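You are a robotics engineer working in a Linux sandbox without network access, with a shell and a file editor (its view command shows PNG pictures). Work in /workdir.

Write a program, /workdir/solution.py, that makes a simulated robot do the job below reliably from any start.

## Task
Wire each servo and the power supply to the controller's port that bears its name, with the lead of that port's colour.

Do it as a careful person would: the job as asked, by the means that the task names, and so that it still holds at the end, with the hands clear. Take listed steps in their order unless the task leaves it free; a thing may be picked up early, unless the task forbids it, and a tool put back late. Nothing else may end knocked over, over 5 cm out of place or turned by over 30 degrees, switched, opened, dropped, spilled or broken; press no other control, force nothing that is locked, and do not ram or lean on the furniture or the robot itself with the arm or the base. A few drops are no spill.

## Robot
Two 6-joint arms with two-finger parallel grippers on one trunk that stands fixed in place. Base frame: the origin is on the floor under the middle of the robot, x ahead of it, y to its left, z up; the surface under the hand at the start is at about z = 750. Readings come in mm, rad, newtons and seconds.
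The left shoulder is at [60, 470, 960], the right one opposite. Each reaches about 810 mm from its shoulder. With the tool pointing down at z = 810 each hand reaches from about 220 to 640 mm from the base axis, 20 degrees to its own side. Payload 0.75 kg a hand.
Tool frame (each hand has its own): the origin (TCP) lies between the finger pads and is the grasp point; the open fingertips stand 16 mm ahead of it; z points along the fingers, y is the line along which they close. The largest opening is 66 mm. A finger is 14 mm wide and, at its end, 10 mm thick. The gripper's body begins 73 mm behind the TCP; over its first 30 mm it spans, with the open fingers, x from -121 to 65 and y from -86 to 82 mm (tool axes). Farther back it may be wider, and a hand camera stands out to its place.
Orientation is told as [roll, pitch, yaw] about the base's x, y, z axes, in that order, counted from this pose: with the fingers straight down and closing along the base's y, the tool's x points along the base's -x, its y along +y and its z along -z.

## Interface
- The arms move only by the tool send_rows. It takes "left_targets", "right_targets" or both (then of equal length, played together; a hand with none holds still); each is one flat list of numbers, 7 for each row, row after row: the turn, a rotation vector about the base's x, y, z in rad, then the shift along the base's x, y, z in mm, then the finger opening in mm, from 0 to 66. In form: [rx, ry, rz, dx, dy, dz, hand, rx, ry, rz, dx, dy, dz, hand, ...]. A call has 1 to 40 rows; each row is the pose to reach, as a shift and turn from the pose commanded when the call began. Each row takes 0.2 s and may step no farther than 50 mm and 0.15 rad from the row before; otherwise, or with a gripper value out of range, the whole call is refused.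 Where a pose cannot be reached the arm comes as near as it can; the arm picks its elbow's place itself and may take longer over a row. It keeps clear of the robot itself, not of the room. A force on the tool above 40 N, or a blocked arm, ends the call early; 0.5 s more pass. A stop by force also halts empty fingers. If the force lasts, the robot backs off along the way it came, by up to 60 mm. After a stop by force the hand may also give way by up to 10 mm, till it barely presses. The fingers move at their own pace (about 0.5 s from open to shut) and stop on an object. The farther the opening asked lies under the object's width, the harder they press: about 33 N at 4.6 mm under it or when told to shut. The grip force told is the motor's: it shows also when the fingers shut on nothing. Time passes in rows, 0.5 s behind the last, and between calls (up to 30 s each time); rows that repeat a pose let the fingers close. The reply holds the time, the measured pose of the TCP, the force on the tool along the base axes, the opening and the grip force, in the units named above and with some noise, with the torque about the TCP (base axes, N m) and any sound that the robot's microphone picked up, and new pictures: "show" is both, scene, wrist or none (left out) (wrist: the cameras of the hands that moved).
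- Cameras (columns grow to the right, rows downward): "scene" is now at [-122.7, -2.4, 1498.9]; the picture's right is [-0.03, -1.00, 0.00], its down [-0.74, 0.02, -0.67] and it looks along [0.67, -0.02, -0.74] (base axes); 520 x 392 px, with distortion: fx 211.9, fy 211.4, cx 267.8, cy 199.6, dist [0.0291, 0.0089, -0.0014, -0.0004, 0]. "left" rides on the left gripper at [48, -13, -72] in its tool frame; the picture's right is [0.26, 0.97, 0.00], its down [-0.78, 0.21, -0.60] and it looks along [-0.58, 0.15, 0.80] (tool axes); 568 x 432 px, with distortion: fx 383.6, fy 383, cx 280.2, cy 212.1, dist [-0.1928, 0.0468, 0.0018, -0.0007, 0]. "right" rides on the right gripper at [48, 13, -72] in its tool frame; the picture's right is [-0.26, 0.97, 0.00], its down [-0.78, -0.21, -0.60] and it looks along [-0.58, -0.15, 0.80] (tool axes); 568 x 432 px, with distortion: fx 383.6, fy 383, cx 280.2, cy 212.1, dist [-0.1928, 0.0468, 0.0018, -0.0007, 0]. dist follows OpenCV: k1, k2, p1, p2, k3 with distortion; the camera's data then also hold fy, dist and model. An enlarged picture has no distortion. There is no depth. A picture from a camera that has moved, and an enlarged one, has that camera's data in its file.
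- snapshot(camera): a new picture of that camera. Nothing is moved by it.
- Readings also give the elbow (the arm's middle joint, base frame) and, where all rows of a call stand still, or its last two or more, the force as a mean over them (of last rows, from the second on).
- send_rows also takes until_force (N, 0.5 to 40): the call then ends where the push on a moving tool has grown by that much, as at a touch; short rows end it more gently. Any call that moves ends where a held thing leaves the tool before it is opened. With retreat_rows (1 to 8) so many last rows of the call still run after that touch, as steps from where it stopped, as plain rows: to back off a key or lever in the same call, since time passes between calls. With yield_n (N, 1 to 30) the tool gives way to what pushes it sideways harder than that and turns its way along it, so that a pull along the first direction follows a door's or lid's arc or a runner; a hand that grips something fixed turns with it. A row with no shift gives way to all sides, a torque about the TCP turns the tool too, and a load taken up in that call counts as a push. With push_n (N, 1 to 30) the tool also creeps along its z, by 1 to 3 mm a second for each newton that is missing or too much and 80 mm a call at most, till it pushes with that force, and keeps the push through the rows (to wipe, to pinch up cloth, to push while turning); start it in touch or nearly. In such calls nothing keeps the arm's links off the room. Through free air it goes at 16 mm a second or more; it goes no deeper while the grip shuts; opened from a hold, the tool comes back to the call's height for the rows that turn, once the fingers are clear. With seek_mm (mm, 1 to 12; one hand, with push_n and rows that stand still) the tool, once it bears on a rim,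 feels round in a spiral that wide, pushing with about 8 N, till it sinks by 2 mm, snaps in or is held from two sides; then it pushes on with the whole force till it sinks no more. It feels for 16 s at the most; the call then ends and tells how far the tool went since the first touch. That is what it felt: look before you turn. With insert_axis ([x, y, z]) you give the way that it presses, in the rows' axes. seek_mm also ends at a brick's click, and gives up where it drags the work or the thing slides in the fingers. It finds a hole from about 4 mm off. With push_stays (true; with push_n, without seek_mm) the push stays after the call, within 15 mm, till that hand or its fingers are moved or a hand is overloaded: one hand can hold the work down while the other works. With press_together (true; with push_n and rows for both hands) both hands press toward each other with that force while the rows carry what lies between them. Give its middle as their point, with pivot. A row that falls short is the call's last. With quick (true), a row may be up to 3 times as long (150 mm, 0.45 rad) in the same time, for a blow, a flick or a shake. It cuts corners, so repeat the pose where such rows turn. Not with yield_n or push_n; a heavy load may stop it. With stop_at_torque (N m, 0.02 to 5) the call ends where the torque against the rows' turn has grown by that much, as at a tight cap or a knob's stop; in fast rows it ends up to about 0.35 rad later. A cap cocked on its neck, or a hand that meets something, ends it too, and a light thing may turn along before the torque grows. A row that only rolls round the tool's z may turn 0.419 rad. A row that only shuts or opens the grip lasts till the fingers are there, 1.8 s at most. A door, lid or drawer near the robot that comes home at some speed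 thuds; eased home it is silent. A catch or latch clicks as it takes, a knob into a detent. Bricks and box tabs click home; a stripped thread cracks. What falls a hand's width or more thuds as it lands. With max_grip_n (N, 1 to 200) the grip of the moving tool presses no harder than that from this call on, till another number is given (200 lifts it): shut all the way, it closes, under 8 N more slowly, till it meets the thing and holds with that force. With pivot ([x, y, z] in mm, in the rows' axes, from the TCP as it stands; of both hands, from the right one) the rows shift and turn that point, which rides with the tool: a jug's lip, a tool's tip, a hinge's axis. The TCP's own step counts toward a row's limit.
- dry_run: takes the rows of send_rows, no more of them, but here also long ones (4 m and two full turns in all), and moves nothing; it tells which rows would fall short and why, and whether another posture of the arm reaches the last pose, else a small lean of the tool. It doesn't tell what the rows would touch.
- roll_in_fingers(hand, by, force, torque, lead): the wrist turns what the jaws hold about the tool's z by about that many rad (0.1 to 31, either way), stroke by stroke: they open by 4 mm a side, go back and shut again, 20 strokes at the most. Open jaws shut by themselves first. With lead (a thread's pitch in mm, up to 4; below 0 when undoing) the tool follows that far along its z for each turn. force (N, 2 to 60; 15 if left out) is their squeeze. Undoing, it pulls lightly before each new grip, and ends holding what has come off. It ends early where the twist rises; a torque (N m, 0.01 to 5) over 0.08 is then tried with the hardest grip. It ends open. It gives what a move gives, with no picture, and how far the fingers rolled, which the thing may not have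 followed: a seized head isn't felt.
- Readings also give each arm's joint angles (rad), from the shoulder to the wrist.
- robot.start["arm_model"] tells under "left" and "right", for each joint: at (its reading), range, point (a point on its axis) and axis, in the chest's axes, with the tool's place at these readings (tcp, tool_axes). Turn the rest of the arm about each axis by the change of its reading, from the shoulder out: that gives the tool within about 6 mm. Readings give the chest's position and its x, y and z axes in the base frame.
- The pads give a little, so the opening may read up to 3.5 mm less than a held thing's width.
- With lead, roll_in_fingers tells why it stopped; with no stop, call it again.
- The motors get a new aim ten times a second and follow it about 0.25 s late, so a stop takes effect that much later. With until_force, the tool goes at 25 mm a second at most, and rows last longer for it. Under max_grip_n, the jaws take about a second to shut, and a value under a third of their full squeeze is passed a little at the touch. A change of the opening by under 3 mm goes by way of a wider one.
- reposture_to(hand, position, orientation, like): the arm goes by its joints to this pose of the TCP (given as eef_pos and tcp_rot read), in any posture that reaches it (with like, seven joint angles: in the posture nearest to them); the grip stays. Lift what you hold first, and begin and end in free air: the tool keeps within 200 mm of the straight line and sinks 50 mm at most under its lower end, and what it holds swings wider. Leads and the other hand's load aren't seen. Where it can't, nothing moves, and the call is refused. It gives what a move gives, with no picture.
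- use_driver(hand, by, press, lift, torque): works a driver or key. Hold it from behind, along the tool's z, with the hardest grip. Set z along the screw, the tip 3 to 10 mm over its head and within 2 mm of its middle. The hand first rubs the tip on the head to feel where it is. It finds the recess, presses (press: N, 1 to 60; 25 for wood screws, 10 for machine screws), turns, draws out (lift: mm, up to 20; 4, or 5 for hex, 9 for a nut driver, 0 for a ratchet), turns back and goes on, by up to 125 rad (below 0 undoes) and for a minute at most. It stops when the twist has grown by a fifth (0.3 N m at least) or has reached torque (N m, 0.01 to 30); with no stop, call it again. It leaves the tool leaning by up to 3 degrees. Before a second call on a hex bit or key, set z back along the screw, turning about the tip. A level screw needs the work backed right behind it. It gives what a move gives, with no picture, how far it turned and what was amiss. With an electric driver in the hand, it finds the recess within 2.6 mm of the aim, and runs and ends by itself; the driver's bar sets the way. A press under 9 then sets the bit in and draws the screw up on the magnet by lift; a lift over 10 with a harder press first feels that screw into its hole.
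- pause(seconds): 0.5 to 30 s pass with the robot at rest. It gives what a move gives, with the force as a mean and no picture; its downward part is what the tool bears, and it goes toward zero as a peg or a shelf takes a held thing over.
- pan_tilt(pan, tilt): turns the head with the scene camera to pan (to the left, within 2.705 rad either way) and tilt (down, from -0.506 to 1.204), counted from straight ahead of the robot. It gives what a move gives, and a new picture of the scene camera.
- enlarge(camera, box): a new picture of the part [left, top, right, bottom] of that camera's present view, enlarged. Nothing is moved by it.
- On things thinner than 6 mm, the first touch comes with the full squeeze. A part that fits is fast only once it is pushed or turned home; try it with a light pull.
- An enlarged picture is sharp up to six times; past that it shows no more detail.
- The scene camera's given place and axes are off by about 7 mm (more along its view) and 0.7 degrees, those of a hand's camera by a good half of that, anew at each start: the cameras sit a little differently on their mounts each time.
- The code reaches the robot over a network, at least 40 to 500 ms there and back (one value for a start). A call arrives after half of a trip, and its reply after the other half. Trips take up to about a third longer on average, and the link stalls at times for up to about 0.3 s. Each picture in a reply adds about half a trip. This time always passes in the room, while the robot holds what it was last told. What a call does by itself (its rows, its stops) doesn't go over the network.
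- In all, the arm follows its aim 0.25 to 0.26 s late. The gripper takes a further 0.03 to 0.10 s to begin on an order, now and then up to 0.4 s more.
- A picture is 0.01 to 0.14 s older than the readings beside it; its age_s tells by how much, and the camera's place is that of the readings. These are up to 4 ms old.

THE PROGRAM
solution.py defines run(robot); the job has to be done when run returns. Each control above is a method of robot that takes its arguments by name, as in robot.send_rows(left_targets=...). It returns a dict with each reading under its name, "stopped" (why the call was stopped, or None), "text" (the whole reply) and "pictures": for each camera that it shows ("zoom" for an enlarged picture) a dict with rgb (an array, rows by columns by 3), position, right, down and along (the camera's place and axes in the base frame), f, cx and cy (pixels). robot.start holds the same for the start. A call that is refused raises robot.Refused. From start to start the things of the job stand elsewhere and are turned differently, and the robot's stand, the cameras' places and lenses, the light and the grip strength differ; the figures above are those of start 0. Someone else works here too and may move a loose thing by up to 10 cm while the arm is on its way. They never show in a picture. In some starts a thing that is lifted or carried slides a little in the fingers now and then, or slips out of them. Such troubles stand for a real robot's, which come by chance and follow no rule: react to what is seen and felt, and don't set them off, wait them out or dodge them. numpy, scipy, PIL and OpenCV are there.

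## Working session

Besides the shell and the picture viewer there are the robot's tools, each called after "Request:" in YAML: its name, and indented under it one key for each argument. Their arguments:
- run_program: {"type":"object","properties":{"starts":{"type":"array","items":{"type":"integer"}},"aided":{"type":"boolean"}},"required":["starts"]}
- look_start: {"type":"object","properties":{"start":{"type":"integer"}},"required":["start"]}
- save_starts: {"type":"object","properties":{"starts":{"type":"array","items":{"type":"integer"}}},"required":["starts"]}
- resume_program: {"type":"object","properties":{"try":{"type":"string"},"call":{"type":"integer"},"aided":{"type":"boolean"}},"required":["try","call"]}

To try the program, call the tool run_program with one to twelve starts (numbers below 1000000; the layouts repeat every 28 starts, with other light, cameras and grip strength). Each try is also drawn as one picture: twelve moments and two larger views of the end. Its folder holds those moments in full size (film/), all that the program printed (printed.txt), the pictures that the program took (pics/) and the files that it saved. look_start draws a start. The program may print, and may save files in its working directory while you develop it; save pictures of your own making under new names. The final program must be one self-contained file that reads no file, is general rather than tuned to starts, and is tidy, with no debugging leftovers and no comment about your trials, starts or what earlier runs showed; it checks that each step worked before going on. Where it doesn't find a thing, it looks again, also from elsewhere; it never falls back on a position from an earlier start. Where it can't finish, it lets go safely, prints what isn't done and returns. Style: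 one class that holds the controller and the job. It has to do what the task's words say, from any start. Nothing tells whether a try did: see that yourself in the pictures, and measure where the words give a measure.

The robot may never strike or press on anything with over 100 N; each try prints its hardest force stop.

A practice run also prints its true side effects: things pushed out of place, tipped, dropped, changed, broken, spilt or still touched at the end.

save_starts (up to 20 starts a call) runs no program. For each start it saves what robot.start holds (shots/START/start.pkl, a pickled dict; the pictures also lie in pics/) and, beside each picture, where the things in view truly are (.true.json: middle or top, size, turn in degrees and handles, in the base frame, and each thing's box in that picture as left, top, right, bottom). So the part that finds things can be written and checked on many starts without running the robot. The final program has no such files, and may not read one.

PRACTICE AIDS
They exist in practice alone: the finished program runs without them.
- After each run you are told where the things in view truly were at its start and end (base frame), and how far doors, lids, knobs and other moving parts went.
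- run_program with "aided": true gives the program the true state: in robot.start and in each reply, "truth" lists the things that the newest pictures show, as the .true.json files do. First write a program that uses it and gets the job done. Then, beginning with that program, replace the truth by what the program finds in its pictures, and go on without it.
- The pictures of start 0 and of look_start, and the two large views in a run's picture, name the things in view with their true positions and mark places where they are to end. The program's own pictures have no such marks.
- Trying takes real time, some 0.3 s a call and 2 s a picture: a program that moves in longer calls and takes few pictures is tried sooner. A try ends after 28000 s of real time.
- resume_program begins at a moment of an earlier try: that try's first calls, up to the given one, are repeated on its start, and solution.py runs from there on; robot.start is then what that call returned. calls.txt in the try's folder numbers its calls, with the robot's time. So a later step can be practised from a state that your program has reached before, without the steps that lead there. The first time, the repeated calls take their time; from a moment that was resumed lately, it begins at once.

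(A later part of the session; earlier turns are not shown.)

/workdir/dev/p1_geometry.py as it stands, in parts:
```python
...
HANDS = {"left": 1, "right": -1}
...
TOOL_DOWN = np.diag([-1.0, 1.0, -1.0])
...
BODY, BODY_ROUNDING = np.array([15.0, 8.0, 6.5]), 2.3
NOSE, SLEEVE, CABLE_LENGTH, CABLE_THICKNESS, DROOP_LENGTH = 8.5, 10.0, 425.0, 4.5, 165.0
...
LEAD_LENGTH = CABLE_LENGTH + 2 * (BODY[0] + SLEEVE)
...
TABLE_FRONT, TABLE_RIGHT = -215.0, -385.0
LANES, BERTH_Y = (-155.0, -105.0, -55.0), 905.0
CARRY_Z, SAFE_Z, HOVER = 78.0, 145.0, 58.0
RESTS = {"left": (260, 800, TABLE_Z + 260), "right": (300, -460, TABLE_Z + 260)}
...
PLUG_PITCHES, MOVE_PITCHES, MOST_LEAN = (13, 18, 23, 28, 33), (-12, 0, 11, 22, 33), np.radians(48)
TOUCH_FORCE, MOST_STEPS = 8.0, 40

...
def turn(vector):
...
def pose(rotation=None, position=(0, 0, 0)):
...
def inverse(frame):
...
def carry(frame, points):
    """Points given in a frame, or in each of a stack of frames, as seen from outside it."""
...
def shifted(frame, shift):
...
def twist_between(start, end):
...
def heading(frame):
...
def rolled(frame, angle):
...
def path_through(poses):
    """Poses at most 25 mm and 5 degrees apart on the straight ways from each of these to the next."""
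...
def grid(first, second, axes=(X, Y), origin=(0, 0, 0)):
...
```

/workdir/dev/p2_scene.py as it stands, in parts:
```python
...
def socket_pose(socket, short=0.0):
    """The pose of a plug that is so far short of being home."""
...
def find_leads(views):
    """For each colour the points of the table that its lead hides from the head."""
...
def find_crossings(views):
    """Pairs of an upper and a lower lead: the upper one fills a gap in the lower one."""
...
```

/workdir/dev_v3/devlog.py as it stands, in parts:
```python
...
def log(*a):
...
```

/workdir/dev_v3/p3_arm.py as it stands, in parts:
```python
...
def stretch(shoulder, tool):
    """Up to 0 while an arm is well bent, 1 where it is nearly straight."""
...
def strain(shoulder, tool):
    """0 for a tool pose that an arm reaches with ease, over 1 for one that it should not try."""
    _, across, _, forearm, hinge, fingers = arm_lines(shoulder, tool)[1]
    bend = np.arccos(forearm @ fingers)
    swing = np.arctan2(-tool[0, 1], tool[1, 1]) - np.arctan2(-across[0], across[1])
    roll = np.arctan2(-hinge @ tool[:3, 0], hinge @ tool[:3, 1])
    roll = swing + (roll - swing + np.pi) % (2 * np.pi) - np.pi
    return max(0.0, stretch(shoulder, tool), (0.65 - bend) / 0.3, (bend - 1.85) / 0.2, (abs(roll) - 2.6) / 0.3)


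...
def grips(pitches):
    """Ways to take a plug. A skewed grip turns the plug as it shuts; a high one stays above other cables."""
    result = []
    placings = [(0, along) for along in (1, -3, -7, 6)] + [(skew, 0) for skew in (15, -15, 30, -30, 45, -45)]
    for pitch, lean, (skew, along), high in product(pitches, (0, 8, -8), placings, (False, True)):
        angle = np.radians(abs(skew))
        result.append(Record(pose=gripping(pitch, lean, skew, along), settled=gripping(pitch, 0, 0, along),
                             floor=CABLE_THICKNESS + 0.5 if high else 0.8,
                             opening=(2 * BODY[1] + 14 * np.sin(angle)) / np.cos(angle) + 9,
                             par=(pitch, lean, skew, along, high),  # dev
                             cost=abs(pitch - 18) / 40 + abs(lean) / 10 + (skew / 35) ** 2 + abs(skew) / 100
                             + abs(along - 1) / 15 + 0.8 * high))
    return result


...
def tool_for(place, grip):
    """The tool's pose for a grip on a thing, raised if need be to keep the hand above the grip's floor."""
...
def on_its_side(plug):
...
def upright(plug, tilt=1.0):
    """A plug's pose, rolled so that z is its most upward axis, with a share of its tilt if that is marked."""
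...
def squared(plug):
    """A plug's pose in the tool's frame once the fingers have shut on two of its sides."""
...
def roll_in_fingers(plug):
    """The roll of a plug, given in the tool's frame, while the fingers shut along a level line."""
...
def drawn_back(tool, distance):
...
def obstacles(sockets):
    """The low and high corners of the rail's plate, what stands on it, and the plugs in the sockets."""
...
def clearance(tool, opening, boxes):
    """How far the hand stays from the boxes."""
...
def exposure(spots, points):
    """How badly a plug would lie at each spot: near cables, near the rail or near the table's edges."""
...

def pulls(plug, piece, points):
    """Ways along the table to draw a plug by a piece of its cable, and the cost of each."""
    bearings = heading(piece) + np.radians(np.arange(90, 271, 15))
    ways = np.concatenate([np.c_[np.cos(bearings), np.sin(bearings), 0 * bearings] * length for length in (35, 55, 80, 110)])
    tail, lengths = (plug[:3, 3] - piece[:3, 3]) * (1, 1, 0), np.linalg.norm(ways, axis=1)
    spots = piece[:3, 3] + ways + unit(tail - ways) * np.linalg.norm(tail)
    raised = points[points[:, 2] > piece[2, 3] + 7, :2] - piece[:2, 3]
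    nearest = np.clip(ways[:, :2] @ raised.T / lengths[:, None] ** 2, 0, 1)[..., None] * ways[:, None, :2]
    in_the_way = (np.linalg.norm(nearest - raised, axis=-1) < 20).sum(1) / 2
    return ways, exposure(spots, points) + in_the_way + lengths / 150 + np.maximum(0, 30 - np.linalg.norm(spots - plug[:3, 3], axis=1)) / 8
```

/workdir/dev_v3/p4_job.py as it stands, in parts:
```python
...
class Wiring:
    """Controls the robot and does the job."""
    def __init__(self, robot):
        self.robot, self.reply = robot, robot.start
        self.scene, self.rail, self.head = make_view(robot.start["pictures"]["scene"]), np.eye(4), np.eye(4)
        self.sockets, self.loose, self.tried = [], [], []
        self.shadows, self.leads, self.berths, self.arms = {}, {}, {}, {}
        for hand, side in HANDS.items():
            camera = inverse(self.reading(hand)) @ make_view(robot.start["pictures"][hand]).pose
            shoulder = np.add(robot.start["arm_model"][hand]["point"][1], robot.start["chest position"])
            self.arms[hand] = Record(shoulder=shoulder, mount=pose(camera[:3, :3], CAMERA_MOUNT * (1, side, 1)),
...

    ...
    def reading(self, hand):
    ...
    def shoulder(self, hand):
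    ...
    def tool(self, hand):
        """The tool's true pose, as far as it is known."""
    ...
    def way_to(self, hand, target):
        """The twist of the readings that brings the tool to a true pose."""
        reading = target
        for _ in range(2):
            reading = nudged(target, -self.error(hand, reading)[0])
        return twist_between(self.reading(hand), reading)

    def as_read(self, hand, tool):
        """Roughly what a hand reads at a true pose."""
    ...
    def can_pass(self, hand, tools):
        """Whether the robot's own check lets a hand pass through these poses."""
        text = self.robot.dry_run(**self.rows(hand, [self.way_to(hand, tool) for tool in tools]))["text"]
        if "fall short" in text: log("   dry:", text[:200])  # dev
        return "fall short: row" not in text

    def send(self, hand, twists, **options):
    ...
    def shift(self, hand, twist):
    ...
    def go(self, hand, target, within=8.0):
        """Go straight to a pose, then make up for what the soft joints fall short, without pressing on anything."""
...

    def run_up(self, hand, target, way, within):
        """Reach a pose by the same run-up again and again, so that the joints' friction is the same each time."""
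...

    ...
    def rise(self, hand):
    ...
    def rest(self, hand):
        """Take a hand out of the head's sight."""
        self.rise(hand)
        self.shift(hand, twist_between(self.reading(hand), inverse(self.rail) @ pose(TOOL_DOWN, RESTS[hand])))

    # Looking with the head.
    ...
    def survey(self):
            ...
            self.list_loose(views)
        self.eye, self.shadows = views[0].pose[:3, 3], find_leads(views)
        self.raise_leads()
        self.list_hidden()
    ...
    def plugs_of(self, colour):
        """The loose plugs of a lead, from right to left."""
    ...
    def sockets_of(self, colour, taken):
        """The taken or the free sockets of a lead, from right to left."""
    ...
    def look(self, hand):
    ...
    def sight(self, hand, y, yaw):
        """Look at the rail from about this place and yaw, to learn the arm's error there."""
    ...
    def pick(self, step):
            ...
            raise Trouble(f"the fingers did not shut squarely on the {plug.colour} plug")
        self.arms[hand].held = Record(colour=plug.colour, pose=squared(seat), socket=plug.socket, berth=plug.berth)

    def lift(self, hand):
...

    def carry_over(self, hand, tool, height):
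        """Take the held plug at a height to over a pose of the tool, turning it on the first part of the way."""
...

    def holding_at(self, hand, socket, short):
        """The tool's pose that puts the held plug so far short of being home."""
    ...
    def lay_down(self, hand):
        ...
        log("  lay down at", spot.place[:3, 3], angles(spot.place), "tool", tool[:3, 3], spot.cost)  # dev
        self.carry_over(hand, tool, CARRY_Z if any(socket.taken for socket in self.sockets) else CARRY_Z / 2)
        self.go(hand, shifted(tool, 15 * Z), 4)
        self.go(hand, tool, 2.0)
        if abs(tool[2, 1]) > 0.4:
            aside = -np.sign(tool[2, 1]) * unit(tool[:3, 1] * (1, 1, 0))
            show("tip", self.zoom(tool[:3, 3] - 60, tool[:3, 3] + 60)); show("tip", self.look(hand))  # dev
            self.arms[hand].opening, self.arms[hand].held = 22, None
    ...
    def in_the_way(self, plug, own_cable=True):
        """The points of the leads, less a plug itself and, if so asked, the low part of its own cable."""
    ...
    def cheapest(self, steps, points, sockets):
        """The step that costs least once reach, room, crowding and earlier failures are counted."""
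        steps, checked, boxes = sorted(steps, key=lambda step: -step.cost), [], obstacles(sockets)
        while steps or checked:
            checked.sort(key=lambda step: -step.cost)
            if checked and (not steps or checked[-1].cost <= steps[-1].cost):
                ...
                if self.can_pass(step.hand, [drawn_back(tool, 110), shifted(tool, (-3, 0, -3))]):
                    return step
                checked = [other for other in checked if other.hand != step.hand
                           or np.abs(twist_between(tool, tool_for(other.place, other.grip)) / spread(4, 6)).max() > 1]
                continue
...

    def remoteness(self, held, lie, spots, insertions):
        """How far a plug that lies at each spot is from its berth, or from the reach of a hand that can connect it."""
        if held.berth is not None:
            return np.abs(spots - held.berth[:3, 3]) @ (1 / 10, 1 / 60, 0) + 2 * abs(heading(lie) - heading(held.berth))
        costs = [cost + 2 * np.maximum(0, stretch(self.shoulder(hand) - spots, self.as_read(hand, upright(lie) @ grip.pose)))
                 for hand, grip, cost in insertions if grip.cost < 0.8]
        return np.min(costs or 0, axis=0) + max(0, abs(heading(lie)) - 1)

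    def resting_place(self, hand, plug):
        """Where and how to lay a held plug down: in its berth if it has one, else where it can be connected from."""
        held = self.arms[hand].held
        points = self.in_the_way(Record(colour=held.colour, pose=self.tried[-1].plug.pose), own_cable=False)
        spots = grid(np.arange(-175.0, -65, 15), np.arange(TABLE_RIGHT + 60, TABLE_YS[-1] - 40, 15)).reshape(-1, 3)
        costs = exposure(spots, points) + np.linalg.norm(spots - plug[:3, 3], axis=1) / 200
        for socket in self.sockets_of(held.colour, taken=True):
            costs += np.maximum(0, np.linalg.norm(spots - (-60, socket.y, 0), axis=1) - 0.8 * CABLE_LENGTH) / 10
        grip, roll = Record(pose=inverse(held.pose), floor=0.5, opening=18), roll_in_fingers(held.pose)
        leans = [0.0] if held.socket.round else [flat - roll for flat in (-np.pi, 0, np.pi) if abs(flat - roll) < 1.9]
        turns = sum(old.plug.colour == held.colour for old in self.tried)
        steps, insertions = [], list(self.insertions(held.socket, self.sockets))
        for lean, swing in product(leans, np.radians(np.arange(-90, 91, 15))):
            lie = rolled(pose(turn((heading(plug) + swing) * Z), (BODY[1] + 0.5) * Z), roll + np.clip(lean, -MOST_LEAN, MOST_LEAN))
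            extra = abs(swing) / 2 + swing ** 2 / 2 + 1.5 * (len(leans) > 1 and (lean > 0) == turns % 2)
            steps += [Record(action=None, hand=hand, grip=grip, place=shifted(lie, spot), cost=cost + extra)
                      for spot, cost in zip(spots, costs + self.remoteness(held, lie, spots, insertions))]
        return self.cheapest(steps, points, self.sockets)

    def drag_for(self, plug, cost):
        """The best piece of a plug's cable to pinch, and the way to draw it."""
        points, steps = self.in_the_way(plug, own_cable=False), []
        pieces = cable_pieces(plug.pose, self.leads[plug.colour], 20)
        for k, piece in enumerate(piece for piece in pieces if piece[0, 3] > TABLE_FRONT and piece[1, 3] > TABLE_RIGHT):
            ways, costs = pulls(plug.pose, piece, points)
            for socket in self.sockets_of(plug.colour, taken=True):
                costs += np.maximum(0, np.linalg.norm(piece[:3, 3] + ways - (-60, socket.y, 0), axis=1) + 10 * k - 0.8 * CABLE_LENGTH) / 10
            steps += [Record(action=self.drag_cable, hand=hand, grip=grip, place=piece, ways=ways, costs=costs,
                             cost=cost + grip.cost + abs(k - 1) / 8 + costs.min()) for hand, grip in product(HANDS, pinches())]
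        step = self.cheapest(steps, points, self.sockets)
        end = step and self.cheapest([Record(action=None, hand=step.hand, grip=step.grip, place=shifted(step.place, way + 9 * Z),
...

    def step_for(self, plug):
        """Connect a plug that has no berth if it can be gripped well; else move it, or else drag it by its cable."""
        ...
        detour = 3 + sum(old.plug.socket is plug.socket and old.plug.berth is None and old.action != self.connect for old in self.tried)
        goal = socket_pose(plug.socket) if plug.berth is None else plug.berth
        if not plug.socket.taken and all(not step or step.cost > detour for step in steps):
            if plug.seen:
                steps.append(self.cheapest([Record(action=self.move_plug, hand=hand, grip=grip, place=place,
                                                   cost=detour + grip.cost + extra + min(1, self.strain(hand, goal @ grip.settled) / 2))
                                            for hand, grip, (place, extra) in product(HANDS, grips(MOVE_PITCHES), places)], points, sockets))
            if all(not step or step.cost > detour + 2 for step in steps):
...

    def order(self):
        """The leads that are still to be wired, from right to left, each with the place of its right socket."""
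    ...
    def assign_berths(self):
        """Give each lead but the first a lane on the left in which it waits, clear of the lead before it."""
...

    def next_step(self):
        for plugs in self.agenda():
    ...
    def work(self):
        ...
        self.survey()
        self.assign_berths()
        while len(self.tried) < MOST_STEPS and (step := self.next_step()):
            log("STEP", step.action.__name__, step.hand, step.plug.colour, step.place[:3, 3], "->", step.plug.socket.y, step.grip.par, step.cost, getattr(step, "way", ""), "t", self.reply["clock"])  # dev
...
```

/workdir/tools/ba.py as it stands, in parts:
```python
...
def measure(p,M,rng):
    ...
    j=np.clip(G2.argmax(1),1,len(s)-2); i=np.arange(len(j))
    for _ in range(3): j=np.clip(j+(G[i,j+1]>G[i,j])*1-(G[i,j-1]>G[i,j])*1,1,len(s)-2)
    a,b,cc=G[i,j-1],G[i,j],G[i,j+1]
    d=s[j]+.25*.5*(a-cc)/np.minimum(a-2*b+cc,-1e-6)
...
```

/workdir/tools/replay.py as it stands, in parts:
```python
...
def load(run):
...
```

```bash
cd /workdir && python3 - <<'E'
import re
def sub(path, old, new):
    s=open(path).read()
    assert s.count(old)==1, (path, old[:60], s.count(old))
    open(path,'w').write(s.replace(old,new))
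P3,P4='dev/p3_arm.py','dev/p4_job.py'
sub(P3,"""    return max(0.0, stretch(shoulder, tool), (0.65 - bend) / 0.3, (bend - 1.85) / 0.2, (abs(roll) - 2.6) / 0.3)
""","""    return max(0.0, stretch(shoulder, tool), (0.65 - bend) / 0.3, (bend - 1.85) / 0.2, (abs(roll) - 2.6) / 0.3,
               (np.arccos(np.clip(hinge @ across, -1, 1)) - 1.7) / 0.4)
""")
sub(P3,"""    for pitch, lean, (skew, along), high in product(pitches, (0, 8, -8), placings, (False, True)):
""","""    ways = list(product((0, 8, -8), placings)) + [(lean, (0, 1)) for lean in (16, -16)]
    for pitch, (lean, (skew, along)), high in product(pitches, ways, (False, True)):
""")
sub(P3,"""    ways = np.concatenate([np.c_[np.cos(bearings), np.sin(bearings), 0 * bearings] * length for length in (35, 55, 80, 110)])
""","""    ways = np.concatenate([np.c_[np.cos(bearings), np.sin(bearings), 0 * bearings] * length for length in (35, 55, 80, 110, 150)])
""")
sub(P3,"""    return ways, exposure(spots, points) + in_the_way + lengths / 150 + np.maximum(0, 30 - np.linalg.norm(spots - plug[:3, 3], axis=1)) / 8
""","""    idle = np.maximum(0, 30 - np.linalg.norm(spots - plug[:3, 3], axis=1)) / 8
    return ways, exposure(spots, points) + brink(piece[0, 3] + ways[:, 0]) + in_the_way + lengths / 150 + idle
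""")
sub(P3,"""def pulls(plug, piece, points):""","""def brink(x):
    \"\"\"The risk that a lead slides off the table when its cable reaches forward to x.\"\"\"
    return np.interp(x - TABLE_FRONT, (-85, 0, 30, 55), (25, 5, 1, 0))


def pulls(plug, piece, points):""")

sub(P4,"""        self.sockets, self.loose, self.tried = [], [], []
        self.shadows, self.leads, self.berths, self.arms = {}, {}, {}, {}
""","""        self.sockets, self.loose, self.order, self.tried, self.crossings = [], [], [], [], set()
        self.shadows, self.leads, self.depths, self.berths, self.arms = {}, {}, {}, {}, {}
""")
sub(P4,"""        \"\"\"Whether the robot's own check lets a hand pass through these poses.\"\"\"
""","""        \"\"\"Whether the robot's own check lets a hand pass through these poses; it is asked when the other hand rests.\"\"\"
        if any(self.reading(other)[2, 3] < SAFE_Z + 60 for other in HANDS if other != hand):
            return True
""")
sub(P4,"""        \"\"\"Take a hand out of the head's sight.\"\"\"
        self.rise(hand)
        self.shift(hand, twist_between(self.reading(hand), inverse(self.rail) @ pose(TOOL_DOWN, RESTS[hand])))
""","""        \"\"\"Take a hand out of the head's sight, and turn its wrist back if that has flipped over.\"\"\"
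        self.rise(hand)
        self.shift(hand, twist_between(self.reading(hand), inverse(self.rail) @ pose(TOOL_DOWN, RESTS[hand])))
        if self.reply[hand + "_joint angles"][5] < 0:
            log("TROUBLE wrist flipped", self.reply[hand + "_joint angles"])  # dev
            self.reply = self.robot.reposture_to(hand=hand, position=list(RESTS[hand]), orientation=[0, 0, 0],
                                                 like=self.robot.start[hand + "_joint angles"])
""")
sub(P4,"""    def run_up(self, hand, target, way, within):""","""    def follow(self, hand, path):
        \"\"\"Pass through closely spaced poses without stopping at each.\"\"\"
        for first in range(0, len(path), MOST_ROWS):
            self.send(hand, [self.way_to(hand, tool) for tool in path[first:first + MOST_ROWS]])
            if self.reply["stopped"]:
                break

    def run_up(self, hand, target, way, within):""")
sub('dev/p1_geometry.py',"TOUCH_FORCE, MOST_STEPS = 8.0, 40","TOUCH_FORCE, MOST_ROWS, MOST_STEPS = 8.0, 40, 40")
sub('dev/p1_geometry.py',"CARRY_Z, SAFE_Z, HOVER = 78.0, 145.0, 58.0","CARRY_Z, TOW_Z, SAFE_Z, HOVER = 78.0, 100.0, 145.0, 58.0")
sub(P4,"""        self.eye, self.shadows = views[0].pose[:3, 3], find_leads(views)
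""","""        self.eye, self.shadows, self.crossings = views[0].pose[:3, 3], find_leads(views), find_crossings(views)
        log("  crossings", self.crossings)  # dev
""")
sub(P4,"""        self.arms[hand].held = Record(colour=plug.colour, pose=squared(seat), socket=plug.socket, berth=plug.berth)
""","""        self.arms[hand].held = Record(colour=plug.colour, pose=squared(seat), origin=plug.pose, socket=plug.socket, berth=plug.berth)
""")
s=open(P4).read()
a=s.index("    def carry_over(self"); b=s.index("    def holding_at(self")
s=s[:a]+'''    def passage(self, colour, x, y):
        """The x nearest to the given one at which a lead passes the other loose leads at y on its own side of them."""
        front, back = -np.inf, np.inf
        for other, depth in self.depths.items():
            xs = self.leads[other][np.abs(self.leads[other][:, 1] - y) < 45, 0]
            if other != colour and len(xs) and len(self.plugs_of(other)) == 2:
                if depth < self.depths[colour]:
                    front = max(front, xs.max() + 18)
                else:
                    back = min(back, xs.min() - 18)
        return np.clip(x, front, back) if front < back else (front + back) / 2

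    def route(self, held, start, end):
        """Places for a held plug between two others. One that goes far nose first tows its lead along a lane and
        turns last, so that the lead keeps off its neighbours; any other turns first."""
        way, lane = end[1, 3] - start[1, 3], held.origin if held.berth is None else held.berth
        if way * lane[1, 0] < 100:
            return [shifted(start, (min(0, -75 - start[0, 3]), 0, end[2, 3] - start[2, 3])), shifted(end, -way * 2 / 3 * Y)]
        rotation, places = turn((heading(lane) - heading(start)) * Z) @ start[:3, :3], []
        for gone in np.linspace(15, abs(way) - 95, int(abs(way) / 60)):
            y = start[1, 3] + np.sign(way) * gone
            x = np.clip(self.passage(held.colour, lane[0, 3], y), min(start[0, 3], TABLE_FRONT + 40), LANES[-1])
            places.append(pose(rotation, (x, y, min(TOW_Z, end[2, 3] + 0.35 * (abs(way) - gone)))))
        return places

    def carry_over(self, hand, tool, height):
        """Take the held plug to a height over a pose of the tool, tilting the hand on the way as the arm needs it."""
        held, start = self.arms[hand].held, self.tool(hand)
        end = shifted(tool, (height - (tool @ held.pose)[2, 3]) * Z)
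        stations = [place @ inverse(held.pose) for place in self.route(held, start @ held.pose, end @ held.pose)]
        paths = [path_through([start] + [station @ pose(turn(tilt * Y)) for station in stations] + [end])
                 for tilt in np.radians((0, 11, 22, -11, 33))]
        costs = [sum(max(0, self.strain(hand, passed) - 0.5) ** 2 for passed in path) + 0.05 * k for k, path in enumerate(paths)]
        log("  route", [tuple(int(v) for v in station[:3, 3]) for station in stations], np.array(costs))  # dev
        self.follow(hand, paths[np.argmin(costs)])
        self.go(hand, end, 6)

'''+s[b:]
a=s.index("    def order(self)"); b=s.index("    def next_step(self)")
s=s[:a]+'''    def make_plan(self):
        """Wire the leads from right to left, but begin with one that lies lowest. Each of the others first waits
        in a lane on the left, in the order from front to back in which they lie."""
        starts = {socket.colour: socket.y for socket in sorted(self.sockets, key=lambda socket: -socket.y)}
        self.order = sorted(starts, key=starts.get)
        self.order[:2] = sorted(self.order[:2], key=lambda colour: sum(upper == colour for upper, _ in self.crossings))
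        middle = np.median(np.vstack(list(self.leads.values()))[:, 1])
        for colour, points in self.leads.items():
            self.depths[colour] = np.average(np.r_[points[:, 0], 0], weights=np.r_[np.exp(-((points[:, 1] - middle) / 120) ** 2), 1])
        for lane, colour in zip(LANES, sorted(self.order[1:], key=self.depths.get)):
            self.berths[colour] = pose(turn(np.pi / 2 * Z), (lane, BERTH_Y, BODY[2]))
        log("PLAN", self.order, {c: int(d) for c, d in self.depths.items()})  # dev

    def must_give_way(self, colour, sockets):
        """Whether a lead that has to wait lies in the way of one that goes into these sockets."""
        plugs = self.plugs_of(colour)
        if colour not in self.berths or len(plugs) < 2 or sum(old.plug.berth is self.berths[colour] for old in self.tried) >= 5:
            return False
        return plugs[0].pose[1, 3] < (self.berths[colour][1, 3] - LEAD_LENGTH - 100 if len(sockets) == 2 else sockets[0].y + 80)

    def agenda(self):
        """Groups of plugs to see to, the most urgent first: those that have come loose, then for lead after lead
        the left plugs of the later leads in its way, the upper ones first, then its right plug and its left plug."""
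        yield [Record(colour=socket.colour, pose=socket_pose(socket, socket.short), seen=True, socket=socket, berth=None)
               for socket in self.sockets if socket.taken and socket.short > (2.5 if self.loose else 1.0)
               and sum(old.action == self.reseat and old.plug.socket is socket for old in self.tried) < 3]
        order = sorted(filter(self.plugs_of, self.order), key=lambda colour: sum(old.failed and old.plug.colour == colour for old in self.tried) // 6)
        for rank, colour in enumerate(order):
            sockets = self.sockets_of(colour, taken=False)
            later = [other for other in order[rank + 1:] if self.must_give_way(other, sockets)]
            for covered in (False, True):
                yield [Record(**vars(self.plugs_of(other)[1]), socket=self.sockets_of(other, taken=False)[1], berth=self.berths[other])
                       for other in later if covered == any((upper, other) in self.crossings for upper in later)]
            for plug, socket in zip(self.plugs_of(colour), sockets):
                yield [Record(**vars(plug), socket=socket, berth=None)]

'''+s[b:]
a=s.index("    def remoteness(self"); b=s.index("    def drag_for(self")
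s=s[:a]+'''    def remoteness(self, held, lie, spots, insertions):
        """How far a plug that lies at each spot is from its berth, or from the reach of a hand that can connect it."""
        if held.berth is not None:
            return np.abs(spots - held.berth[:3, 3]) @ (1 / 10, 1 / 40, 0) + 3 * abs(heading(lie) - heading(held.berth))
        costs = [cost + 2 * np.maximum(0, stretch(self.shoulder(hand) - spots, self.as_read(hand, upright(lie) @ grip.pose)))
                 for hand, grip, cost in insertions if grip.cost < 0.8]
        return np.min(costs or 0, axis=0) + max(0, abs(heading(lie)) - 1)

    def tension(self, held, lie, spots):
        """The risk, for a plug that lies at each spot, that its cable bulges over the table's edge or is drawn taut."""
        mate = next(socket for socket in self.sockets if socket.colour == held.colour and socket is not held.socket)
        bulge = 80 * max(0, np.pi / 2 - np.sign(held.socket.y - mate.y) * heading(lie))
        if not mate.taken:
            return brink(spots[:, 0] - bulge)
        chords = np.linalg.norm(spots - (-60, mate.y, 0), axis=1) - 0.8 * CABLE_LENGTH
        return brink(spots[:, 0] - bulge + 0.35 * np.minimum(0, chords)) + np.maximum(0, chords) / 10

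    def resting_place(self, hand, plug):
        """Where and how to lay a held plug down: in its berth if it has one, else where it can be connected from."""
        held = self.arms[hand].held
        points = self.in_the_way(Record(colour=held.colour, pose=held.origin), own_cable=False)
        spots = grid(np.arange(-175.0, -50, 10), np.arange(TABLE_RIGHT + 60, BERTH_Y + 1, 15)).reshape(-1, 3)
        exposed = exposure(spots, points)
        costs = exposed + np.linalg.norm(spots - plug[:3, 3], axis=1) / 200
        grip, roll = Record(pose=inverse(held.pose), floor=0.5, opening=18), roll_in_fingers(held.pose)
        leans = [0.0] if held.socket.round else [flat - roll for flat in (-np.pi, 0, np.pi) if abs(flat - roll) < 1.9]
        turns = sum(old.plug.colour == held.colour for old in self.tried)
        steps, insertions, nearest = [], list(self.insertions(held.socket, self.sockets)), KDTree(spots)
        for lean, bearing in product(leans, np.radians(np.arange(-105, 106, 15))):
            lie = rolled(pose(turn(bearing * Z), (BODY[1] + 0.5) * Z), roll + np.clip(lean, -MOST_LEAN, MOST_LEAN))
            swing = abs(bearing - heading(plug))
            extra = swing / 2 + swing ** 2 / 2 + 1.5 * (len(leans) > 1 and (lean > 0) == turns % 2)
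            extra += exposed[nearest.query(spots - 45 * lie[:3, 0])[1]] / 2 + self.tension(held, lie, spots)
            steps += [Record(action=None, hand=hand, grip=grip, place=shifted(lie, spot), cost=cost)
                      for spot, cost in zip(spots, costs + extra + self.remoteness(held, lie, spots, insertions))]
        return self.cheapest(steps, points, self.sockets)

'''+s[b:]
open(P4,'w').write(s)
sub(P4,"""        self.carry_over(hand, tool, CARRY_Z if any(socket.taken for socket in self.sockets) else CARRY_Z / 2)
""","""        self.carry_over(hand, tool, CARRY_Z if held.berth is None else 24)
""")
sub(P4,"""        self.go(hand, tool, 2.0)
        if abs(tool[2, 1]) > 0.4:""","""        self.go(hand, tool, 2.0)
        if held.berth is not None:
            held.berth[1, 3] = spot.place[1, 3]
        if abs(tool[2, 1]) > 0.4:""")
sub(P4,"""        steps, checked, boxes = sorted(steps, key=lambda step: -step.cost), [], obstacles(sockets)
        while steps or checked:
""","""        steps, checked, boxes, refusals = sorted(steps, key=lambda step: -step.cost), [], obstacles(sockets), 0
        while (steps or checked) and refusals < 12:
""")
sub(P4,"""                    return step
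                checked = [other""","""                    return step
                refusals += 1
                checked = [other""")
sub(P4,"""        goal = socket_pose(plug.socket) if plug.berth is None else plug.berth
""","")
sub(P4,"""                                                   cost=detour + grip.cost + extra + min(1, self.strain(hand, goal @ grip.settled) / 2))
""","""                                                   cost=detour + grip.cost + extra + self.unfitness(plug, hand, grip))
""")
sub(P4,"""    def step_for(self, plug):""","""    def unfitness(self, plug, hand, grip):
        \"\"\"How badly a hand and a grip serve to take a plug to its berth, or else toward its socket.\"\"\"
        goal = socket_pose(plug.socket) if plug.berth is None else plug.berth
        swing = abs(heading(upright(plug.pose, 0) @ grip.pose @ inverse(grip.settled)) - heading(goal))
        reach = np.clip(stretch(self.shoulder(hand), self.as_read(hand, goal @ grip.settled)), 0, 6)
        return min(1, self.strain(hand, goal @ grip.settled) / 2) + reach / 3 + 3 * (swing > 2.4)

    def step_for(self, plug):""")
sub(P4,"        self.assign_berths()\n","        self.make_plan()\n")
sub(P4,"""        for _ in range(2):
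            view = self.look(step.hand)""","""        for _ in range(3):
            view = self.look(step.hand)""")
E
cat tools/build.py
```

```text
"""build.py [final]: concatenates dev/p*.py into solution.py; 'final' strips the lines marked '# dev'."""
import glob,sys,re
final=len(sys.argv)>1
out=[]
for f in sorted(glob.glob('/workdir/dev/p[0-9]*.py')):
    for line in open(f).read().splitlines():
        if line.endswith('# dev') and (final or re.match(r'from (p\d|devlog)',line)): continue
        out.append(line)
s='\n'.join(out)+'\n'
s=re.sub(r'\n{4,}','\n\n\n',s)
if not final: s=s.replace('\nHANDS =',"\nimport sys; sys.path.insert(0,'/workdir/dev')\nfrom devlog import log, show, show_cloud, Recorder, notes, K, angles\nHANDS =",1)
open('/workdir/solution.py','w').write(s); compile(s,'s','exec'); print(len(s.splitlines()),'lines')
```

```bash
cd /workdir && python3 - <<'E'
P4='dev/p4_job.py'
s=open(P4).read()
a=s.index("    def unfitness(self"); b=s.index("    def make_plan(self)")
s=s[:a]+'''    def unfitness(self, plug, hand, grip):
        """How badly a hand and a grip serve to take a plug to its berth, or else toward its socket."""
        goal = socket_pose(plug.socket) if plug.berth is None else plug.berth
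        swing = abs(heading(upright(plug.pose, 0) @ grip.pose @ inverse(grip.settled)) - heading(goal))
        effort = self.strain(hand, goal @ grip.settled)
        return min(1, effort / 2) + 3 * (effort > 1) * (0.55 - grip.settled[0, 2]) + 3 * (swing > 2.4)

    def step_for(self, plug):
        """Connect a plug that has no berth if it can be gripped well; else move it, or else drag it by its cable."""
        sockets = [Record(**{**vars(other), "taken": other.taken and other is not plug.socket}) for other in self.sockets]
        tilt = np.linalg.norm(twist_between(upright(plug.pose, 0), upright(plug.pose))[:3])
        places = [(upright(plug.pose, share), 5 * tilt * (1 - share)) for share in ((1, 0.5, 0) if tilt else (0,))]
        points, steps = self.in_the_way(plug), []
        if plug.berth is None and plug.seen and (plug.socket.round or not on_its_side(plug.pose)):
            action = self.reseat if plug.socket.taken else self.connect
            steps.append(self.cheapest([Record(action=action, hand=hand, grip=grip, place=place, cost=cost + extra)
                                        for hand, grip, cost in self.insertions(plug.socket, sockets) for place, extra in places],
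                                       points, sockets))
        detour = 3 + sum(old.plug.socket is plug.socket and old.plug.berth is None and old.action != self.connect for old in self.tried)
        if not plug.socket.taken and all(not step or step.cost > detour for step in steps):
            moves = [(hand, grip, detour + grip.cost + self.unfitness(plug, hand, grip)) for hand, grip in product(HANDS, grips(MOVE_PITCHES))]
            move = plug.seen and self.cheapest([Record(action=self.move_plug, hand=hand, grip=grip, place=place, cost=cost + extra)
                                                for (hand, grip, cost), (place, extra) in product(moves, places)], points, sockets)
            if move:
                steps.append(move)
                detour += min(2, self.unfitness(plug, move.hand, move.grip))
            if all(not step or step.cost > detour + 1.5 for step in steps):
                steps.append(self.drag_for(plug, detour + 0.5))
        best = min(filter(None, steps), key=lambda step: step.cost, default=None)
        if best:
            best.plug, best.failed = plug, False
            log("   option", best.action.__name__, plug.colour, plug.pose[:2, 3], best.hand, best.grip.par, best.cost)  # dev
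        return best

'''+s[b:]
open(P4,'w').write(s)
E
cat > tools/t27.py <<'E'
"""Offline: whole plans incl. parking and routes for each rail position with ideal leads."""
from replay import *
import sys
def mk(y,c,port,pale=False): return Record(y=y,colour=c,port=port,round=c=='red',pale=pale,taken=False,short=None)
def curve(a,b,L=425):
    ends=[carry(p,(-25,0,0))[:2] for p in (a,b)]; t=np.linspace(0,1,220)[:,None]
    for reach in range(5,340,3):
        c=ends[0],ends[0]-reach*a[:2,0],ends[1]-reach*b[:2,0],ends[1]
        P=sum(w*t**k*(1-t)**(3-k)*c[k] for k,w in enumerate((1,3,3,1)))
        if np.linalg.norm(np.diff(P,axis=0),axis=1).sum()>L-8: break
    z=np.full(len(P),2.25)
    for e,p in zip(ends,(a,b)):
        if p[2,3]>20:
            s=np.minimum(1,np.linalg.norm(P-e,axis=1)/165); z=np.maximum(z,46*(1-s*s*(3-2*s)))
    P=np.c_[P,z]; return np.vstack([P+(1,1,0),P-(1,1,0)])
st=pickle.load(open('/workdir/shots/0/start.pkl','rb'))
class R:
    start=st; Refused=Exception
    def dry_run(s,**k): return dict(text='')
def flat(x,y,h): return pose(turn(np.radians(h)*Z),(x,y,6.5))
def worst(w,hand,start,tool,height):
    out={}
    w.tool=lambda h: start; w.follow=lambda h,p: out.update(s=max(w.strain(h,t) for t in p)); w.go=lambda *a: None
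    w.carry_over(hand,tool,height); return out['s']
RAILS=[(423,-40),(423,10),(423,60),(423,110),(473,-40),(473,10),(473,60),(473,110),(523,-90),(523,-40),(523,10),(523,60),(523,110)]
first=sys.argv[1]
for fx,fy in RAILS[int(sys.argv[2])::int(sys.argv[3])]:
    w=Wiring(R()); w.rail=pose(None,(fx,fy,750)); t0=time.time()
    w.sockets=[mk(63,'green',1),mk(21,'red',1),mk(-21,'yellow',1),mk(-63,'blue',1),mk(275.6,'red',0,True),mk(165.6,'blue',0),mk(-175.2,'green',0),mk(-279.6,'yellow',0)]
    E={c:[flat(x,y,-90),flat(x,y+470,90)] for c,x,y in (('yellow',-130,-130),('green',-90,-270),('blue',-170,-280),('red',-45,-150))}
    out=[]
    for n in range(18):
        w.leads={c:curve(*E[c]) for c in E}; w.loose=[Record(colour=c,pose=p,seen=True) for c in E for p in E[c] if p[2,3]<20]
        if n==0:
            w.crossings={('yellow','green')} if first=='g' else set(); w.make_plan(); w.crossings=set()
        s=w.next_step()
        if not s: break
        w.tried.append(s); c=s.plug.colour; k=0 if E[c][0] is s.plug.pose else 1
        tag=f"{c[0]}{k}{s.hand[0].upper()}{s.grip.par[0]},{s.grip.par[2]}:{s.cost:.1f}"
        if s.action==w.drag_cable: out.append(tag+'DRAG'); break
        held=w.arms[s.hand].held=Record(colour=c,pose=inverse(s.grip.settled),socket=s.plug.socket,berth=s.plug.berth,origin=s.plug.pose)
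        start=drawn_back(tool_for(s.place,s.grip),30)
        if s.action==w.connect:
            e=worst(w,s.hand,start,shifted(socket_pose(s.plug.socket)@s.grip.settled,-52*X),78)
            s.plug.socket.taken=True; s.plug.socket.short=0; E[c][k]=socket_pose(s.plug.socket)
            if k==0: E[c][1]=flat(E[c][1][0,3],s.plug.socket.y+400,90)
        else:
            r=w.resting_place(s.hand,start@held.pose)
            e=worst(w,s.hand,start,tool_for(r.place,r.grip),78 if held.berth is None else 24)
            hd=np.degrees(heading(r.place)); E[c][k]=flat(*r.place[:2,3],hd+0.3*(np.degrees(heading(s.plug.pose))-hd))
            if k==0: E[c][1]=flat(E[c][1][0,3],r.place[1,3]+450,90)
            elif held.berth is not None: E[c][0]=flat(r.place[0,3],r.place[1,3]-470,-90); held.berth[1,3]=r.place[1,3]
            tag+=f">({r.place[0,3]:.0f},{r.place[1,3]:.0f},{hd:.0f}°)"
        w.arms[s.hand].held=None
        out.append(tag+(f'!{e:.1f}' if e>.9 else ''))
    print(fx,fy,*out,'%.0fs'%(time.time()-t0),flush=True)
E
cd tools && (python3 t27.py y 0 2 > /tmp/a.txt 2>&1 & python3 t27.py y 1 2 > /tmp/b.txt 2>&1; wait); cat /tmp/a.txt /tmp/b.txt
```

```text
423 -40 g1L0,0:3.5>(-105,905,90°) b1L0,0:3.5>(-155,905,90°) r1L11,0:4.0>(-75,905,90°) y0R13,0:1.0 y1R18,0:0.0 g0L33,0:4.4>(-125,5,-105°) g0R13,15:0.9 g1L18,0:0.1 b0L33,0:4.8>(-85,-115,-75°) b0R18,0:0.2 b1L18,0:0.2 r0L28,0:0.3 r1L18,0:1.3 6s
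423 60 g1L22,-15:3.5>(-105,905,90°) b1L0,0:3.8>(-155,905,90°) r1L11,0:4.3>(-75,905,90°) y0R18,15:0.7 y1L18,0:0.3 g0L33,0:4.5>(-95,-175,-90°) g0R18,0:0.2 g1L18,0:0.0 b0L23,0:0.1 b1L18,0:0.3 r0L18,0:0.0 r1L13,0:2.1 4s
473 -40 b1L11,0:3.3>(-155,905,90°) g1L0,0:3.5>(-105,905,90°) r1L11,0:4.0>(-75,905,90°) y0R18,0:0.6 y1R23,0:0.2 g0L33,0:4.4>(-145,-10,-105°) g0R13,15:0.9 g1L23,0:0.2 b0L33,0:4.4>(-75,-100,-45°)!1.0 b0R18,0:0.0 b1L18,0:0.0 r0L33,0:0.8 r1L18,0:1.2 5s
473 60 b1L11,0:3.2>(-155,905,90°) g1L22,-15:3.5>(-105,905,90°) r1L11,0:4.4>(-75,905,90°) y0R13,0:0.5 y1L18,0:0.0 g0L33,0:4.4>(-105,-145,-90°) g0R18,0:0.4 g1L18,0:0.0 b0L28,0:0.6 b1L18,0:0.1 r0L18,0:0.0 r1L13,0:1.6 4s
523 -90 b1L11,0:3.2>(-155,905,90°) g1L0,0:3.5>(-105,905,90°) r1L11,0:4.0>(-75,905,90°) y0R13,0:0.4 y1R18,0:0.1 g0L33,0:4.4>(-135,5,-90°) g0R13,15:0.7 g1R33,-30:2.6!1.2 b0L33,0:4.4>(-135,-10,-75°) b0R18,0:0.2 b1L23,0:0.1 r0L33,0:4.4>(-75,95,-15°) r0R18,0:2.2!1.0 r1L18,0:0.0 6s
523 10 b1L22,0:3.1>(-155,905,90°) g1L22,-15:3.5>(-105,905,90°) r1L11,0:4.3>(-75,905,90°) y0R18,0:0.2 y1R33,-15:2.0!1.3 g0L33,0:4.4>(-85,-130,-60°)!1.0 g0R18,0:0.2 g1L23,0:0.1 b0L33,0:4.3>(-75,-115,-45°) b0R28,15:0.7 b1L18,0:0.0 r0L33,0:0.5 r1L18,0:1.2 5s
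523 110 b1L22,0:3.3>(-155,905,90°) g1L33,-15:3.9>(-105,905,90°) r1L0,0:5.3DRAG 3s
423 10 g1L0,0:3.5>(-105,905,90°) b1L0,0:3.6>(-155,905,90°) r1L11,0:4.0>(-75,905,90°) y0R18,0:0.9 y1R28,0:0.4 g0L33,0:4.5>(-105,-145,-90°) g0R18,0:0.2 g1L18,0:0.0 b0L28,0:1.3 b1L18,0:0.0 r0L18,0:0.1 r1L13,0:1.7 5s
423 110 g1L22,-15:3.5>(-105,905,90°) b1L11,0:4.0>(-155,905,90°) r1L11,0:5.5>(-75,905,90°) y0R13,0:0.9 y1L18,0:0.2 g0L33,0:1.5 g1L18,0:0.0 b0L18,0:0.0 b1L18,0:0.8 r0L18,0:0.0 r1L13,0:2.4 4s
473 10 b1L11,0:3.2>(-155,905,90°) g1L0,0:3.5>(-105,905,90°) r1L11,0:4.0>(-75,905,90°) y0R13,0:0.4 y1R33,0:0.8!1.1 g0L33,0:4.4>(-95,-130,-75°) g0R18,0:0.0 g1L18,0:0.0 b0L33,0:4.1>(-75,-115,-45°) b0R18,0:0.0 b1L18,0:0.0 r0L23,0:0.1 r1L18,0:1.4 5s
473 110 b1L22,0:3.2>(-155,905,90°) g1L22,-15:3.6>(-105,905,90°) r1L0,0:4.9DRAG 3s
523 -40 b1L11,0:3.2>(-155,905,90°) g1L0,0:3.5>(-105,905,90°) r1L11,0:4.0>(-75,905,90°) y0R18,0:0.3 y1R33,0:0.4 g0L33,0:4.4>(-155,-25,-90°) g0R18,0:0.8 g1L28,0:0.8 b0L33,0:4.4>(-115,-100,-60°)!1.0 b0R18,0:0.0 b1L18,0:0.0 r0L33,0:1.9 r1L18,0:1.0 5s
523 60 b1L22,0:3.1>(-155,905,90°) g1L22,-15:3.5>(-105,905,90°) r1L0,0:5.1DRAG 3s
```

```bash
cd /workdir && python3 - <<'E'
def sub(path, old, new):
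    s=open(path).read()
    assert s.count(old)==1, (path, old[:60], s.count(old))
    open(path,'w').write(s.replace(old,new))
P3,P4='dev/p3_arm.py','dev/p4_job.py'
sub('dev/p1_geometry.py',"(-155.0, -105.0, -55.0), 905.0","(-160.0, -115.0, -70.0), 905.0")
sub(P4,"np.arange(-175.0, -50, 10)","np.arange(-175.0, -50, 15)")
sub(P4,"min(start[0, 3], TABLE_FRONT + 40), LANES[-1])","min(start[0, 3], TABLE_FRONT + 40), -50)")
sub(P4,"""        paths = [path_through([start] + [station @ pose(turn(tilt * Y)) for station in stations] + [end])
                 for tilt in np.radians((0, 11, 22, -11, 33))]
""","""        tilted = [[station @ pose(turn(tilt * Y)) for station in stations] for tilt in np.radians((0, 11, 22, -11, 33))]
        paths = [path_through([start] + [tool for tool in tools if self.strain(hand, tool) < 1] + [end]) for tools in tilted]
""")
E
cd tools && cat > /tmp/d.py <<'E'
exec(open('t27.py').read().split("first=sys.argv")[0])
w=Wiring(R()); w.rail=pose(None,(523,110,750))
w.sockets=[mk(63,'green',1),mk(21,'red',1),mk(-21,'yellow',1),mk(-63,'blue',1),mk(275.6,'red',0,True),mk(165.6,'blue',0),mk(-175.2,'green',0),mk(-279.6,'yellow',0)]
P=flat(-45,320,90); B=obstacles(w.sockets); plug=Record(pose=P,berth=flat(-70,905,90),socket=None)
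for g in grips(MOVE_PITCHES):
    if g.par[1:] in((0,0,1,False),(8,0,1,False),(0,-15,0,False)):
        t=tool_for(P,g); print(g.par,'%.2f'%g.cost,'strain %.2f %.2f'%(w.strain('left',t),w.strain('left',drawn_back(t,HOVER))),'room %.1f'%clearance(t,g.opening,B),'unfit %.2f'%w.unfitness(plug,'left',g))
E
python3 /tmp/d.py
```

```text
Traceback (most recent call last):
  File "/tmp/d.py", line 1, in <module>
    exec(open('t27.py').read().split("first=sys.argv")[0])
    ~~~~^^^^^^^^^^^^^^^^^^^^^^^^^^^^^^^^^^^^^^^^^^^^^^^^^^
  File "<string>", line 2, in <module>
ModuleNotFoundError: No module named 'replay'
```

```bash
cd /workdir/tools && python3 - < /tmp/d.py
```

```text
(-12, 0, 0, 1, False) 0.75 strain 0.00 0.00 room 1.5 unfit 3.27
(-12, 0, -15, 0, False) 1.15 strain 0.00 0.00 room 0.0 unfit 3.27
(-12, 8, 0, 1, False) 1.55 strain 0.00 0.00 room 0.0 unfit 3.27
(0, 0, 0, 1, False) 0.45 strain 0.00 0.00 room 1.5 unfit 2.65
(0, 0, -15, 0, False) 0.85 strain 0.00 0.00 room 0.0 unfit 2.65
(0, 8, 0, 1, False) 1.25 strain 0.00 0.00 room 0.0 unfit 2.65
(11, 0, 0, 1, False) 0.17 strain 0.00 0.00 room 0.6 unfit 2.08
(11, 0, -15, 0, False) 0.58 strain 0.00 0.00 room 0.0 unfit 2.08
(11, 8, 0, 1, False) 0.98 strain 0.00 0.00 room 0.0 unfit 2.08
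(22, 0, 0, 1, False) 0.10 strain 0.00 0.00 room 0.0 unfit 1.29
(22, 0, -15, 0, False) 0.50 strain 0.00 0.00 room 0.0 unfit 1.28
(22, 8, 0, 1, False) 0.90 strain 0.00 0.00 room 0.0 unfit 1.29
(33, 0, 0, 1, False) 0.38 strain 0.00 0.00 room 0.0 unfit 0.44
(33, 0, -15, 0, False) 0.78 strain 0.00 0.00 room 0.0 unfit 0.43
(33, 8, 0, 1, False) 1.18 strain 0.00 0.00 room 0.0 unfit 0.44
```

```bash
cd /workdir && sed -i 's|abs(lean) / 10 + (skew|abs(lean) / 14 + (skew|' dev/p3_arm.py && sed -i 's|self.drag_for(plug, detour + 0.5)|self.drag_for(plug, detour + 0.8)|; s|step.cost > detour + 1.5 for|step.cost > detour + 1.8 for|' dev/p4_job.py && cd tools && sed -i 's|{s.grip.par\[0\]},{s.grip.par\[2\]}|{s.grip.par[0]},{s.grip.par[1]},{s.grip.par[2]}|' t27.py && (python3 t27.py g 0 2 > /tmp/a.txt 2>&1 & python3 t27.py g 1 2 > /tmp/b.txt 2>&1; wait); cat /tmp/a.txt /tmp/b.txt | sed 's/,0,0:/:/g; s/,905,90°//g'
```

```text
423 -40 y1L11:3.2>(-115) b1L0:3.5>(-160) r1L11,-8,0:3.7>(-70) g0R18:0.3 g1L18,0,-15:0.4 y0L33:4.5>(-100,-85,-90°) y0R13:0.9 y1R18:0.0 b0L33,-8,0:4.8>(-85,-115,-75°) b0R18:0.2 b1L18,8,0:0.6 r0L28:0.3 r1L18:1.3 6s
423 60 y1L22:3.2>(-115) b1L11,8,0:3.7>(-160) r1L11,-8,0:4.0>(-70) g0R18:0.0 g1L18,0,-15:0.4 y0L33:4.6>(-115,-100,-105°) y0R13,0,15:0.9 y1L18:0.2 b0L23:0.5 b1L18:0.7 r0L18:0.0 r1L13:2.1 5s
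473 -40 y1L11:3.2>(-115) b1L11:3.3>(-160) r1L11,-8,0:3.7>(-70) g0R18:0.1 g1L23,0,-15:0.6 y0L33:4.4>(-100,-55,-90°) y0R13:0.6 y1R28:0.2 b0L33:4.4>(-85,-100,-45°)!0.9 b0R18:0.0 b1L18:0.0 r0L33:0.8 r1L18:1.2 5s
473 60 y1L22:3.1>(-115) b1L11:3.2>(-160) r1L11,-8,0:4.1>(-70) g0R18:0.0 g1L18,0,-15:0.4 y0L33:4.4>(-85,-115,-45°) y0R18,0,15:0.5 y1L18:0.0 b0L28:0.6 b1L18:0.1 r0L18:0.0 r1L13:1.6 4s
523 -90 y1L22:3.1>(-115) b1L11:3.2>(-160) r1L11,-8,0:3.7>(-70) g0R18:0.1 g1R33,-16,0:2.7 y0L33:4.4>(-85,-25,-45°)!0.9 y0R13:0.4 y1R23:0.1 b0L33:4.4>(-130,-10,-75°) b0R18:0.2 b1L23:0.1 r0L33:4.4>(-70,95,-15°) r0R28,16,0:2.0 r1L18:0.0 6s
523 10 y1L22:3.1>(-115) b1L22:3.1>(-160) r1L11,-8,0:4.0>(-70) g0R18:0.0 g1L23,0,-15:0.5 y0L33:4.4>(-100,-100,-60°) y0R18,0,15:0.6 y1R33,-8,0:2.3 b0L33:4.3>(-85,-115,-45°) b0R28,0,15:0.7 b1L18:0.0 r0L33:0.5 r1L18:1.2 5s
523 110 b1L22:3.2>(-160) y1L33:3.5>(-115) r1L22,-16,0:5.5>(-70,875,90°)!1.0 g0R18:0.3 g1L18,0,-15:0.4 y0L33:4.4>(-130,-235,-75°) y0R18:0.0 y1L18:0.0 b0L28:0.3 b1L18:0.1 r0L18:0.0 r1L13:0.5 4s
423 10 y1L11:3.2>(-115) b1L0:3.6>(-160) r1L11,-8,0:3.8>(-70) g0R18:0.0 g1L18,0,-15:0.4 y0L33:4.6>(-115,-70,-105°) y0R13,0,15:1.0 y1R28:0.6 b0L23,0,-15:1.6 b1L18:0.4 r0L18:0.1 r1L13:1.7 5s
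423 110 y1L22:3.1>(-115) b1L11,8,0:3.7>(-160) r1L11,-8,0:4.7>(-70)!0.9 g0R18:0.1 g1L18,0,-15:0.4 y0L22:4.6>(-85,-115,-45°) y0R18,8,0:0.9 y1L18:0.1 b0L18:0.4 b1L18,0,15:1.0 r0L18:0.0 r1L13:2.3 5s
473 10 y1L22:3.2>(-115) b1L11:3.2>(-160) r1L11,-8,0:3.7>(-70) g0R18:0.0 g1L18,0,-15:0.4 y0L33:4.4>(-100,-100,-90°) y0R13:0.5 y1L23:0.9 b0L33:4.1>(-85,-115,-45°) b0R18:0.0 b1L18:0.0 r0L23:0.1 r1L18:1.4 6s
473 110 b1L22:3.2>(-160) y1L22:3.2>(-115) r1L22,-16,0:5.0>(-70) g0R18:0.0 g1L18,0,-15:0.4 y0L33:4.4>(-115,-250,-60°) y0R18:0.0 y1L18:0.0 b0L18:0.0 b1L18:0.5 r0L18:0.0 r1L13:1.8 4s
523 -40 y1L22:3.1>(-115) b1L11:3.2>(-160) r1L11,-8,0:3.7>(-70) g0R18:0.0 g1L33,0,-15:1.0 y0L33:4.4>(-115,-55,-75°) y0R13:0.7 y1R28:0.8 b0L33:4.4>(-115,-100,-60°)!1.0 b0R18:0.0 b1L18:0.0 r0L33:1.9 r1L18:1.0 5s
523 60 y1L22:3.1>(-115) b1L22:3.1>(-160) r1L22,-16,0:4.6>(-70) g0R18:0.0 g1L18,0,-15:0.4 y0L33:4.4>(-85,-115,-45°) y0R18,8,0:0.9 y1L28:0.5 b0L33:1.2 b1L18:0.0 r0L18:0.0 r1L13:1.4 4s
```

```bash
cd /workdir && python3 tools/build.py && python3 -m pyflakes solution.py 2>&1 | head; rm -f runs/017_*/calls.pkl; df -h /workdir | tail -1
```

```text
1554 lines
python3.13: No module named pyflakes
/dev/vda        252G  5.1G   77G   7% /
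```

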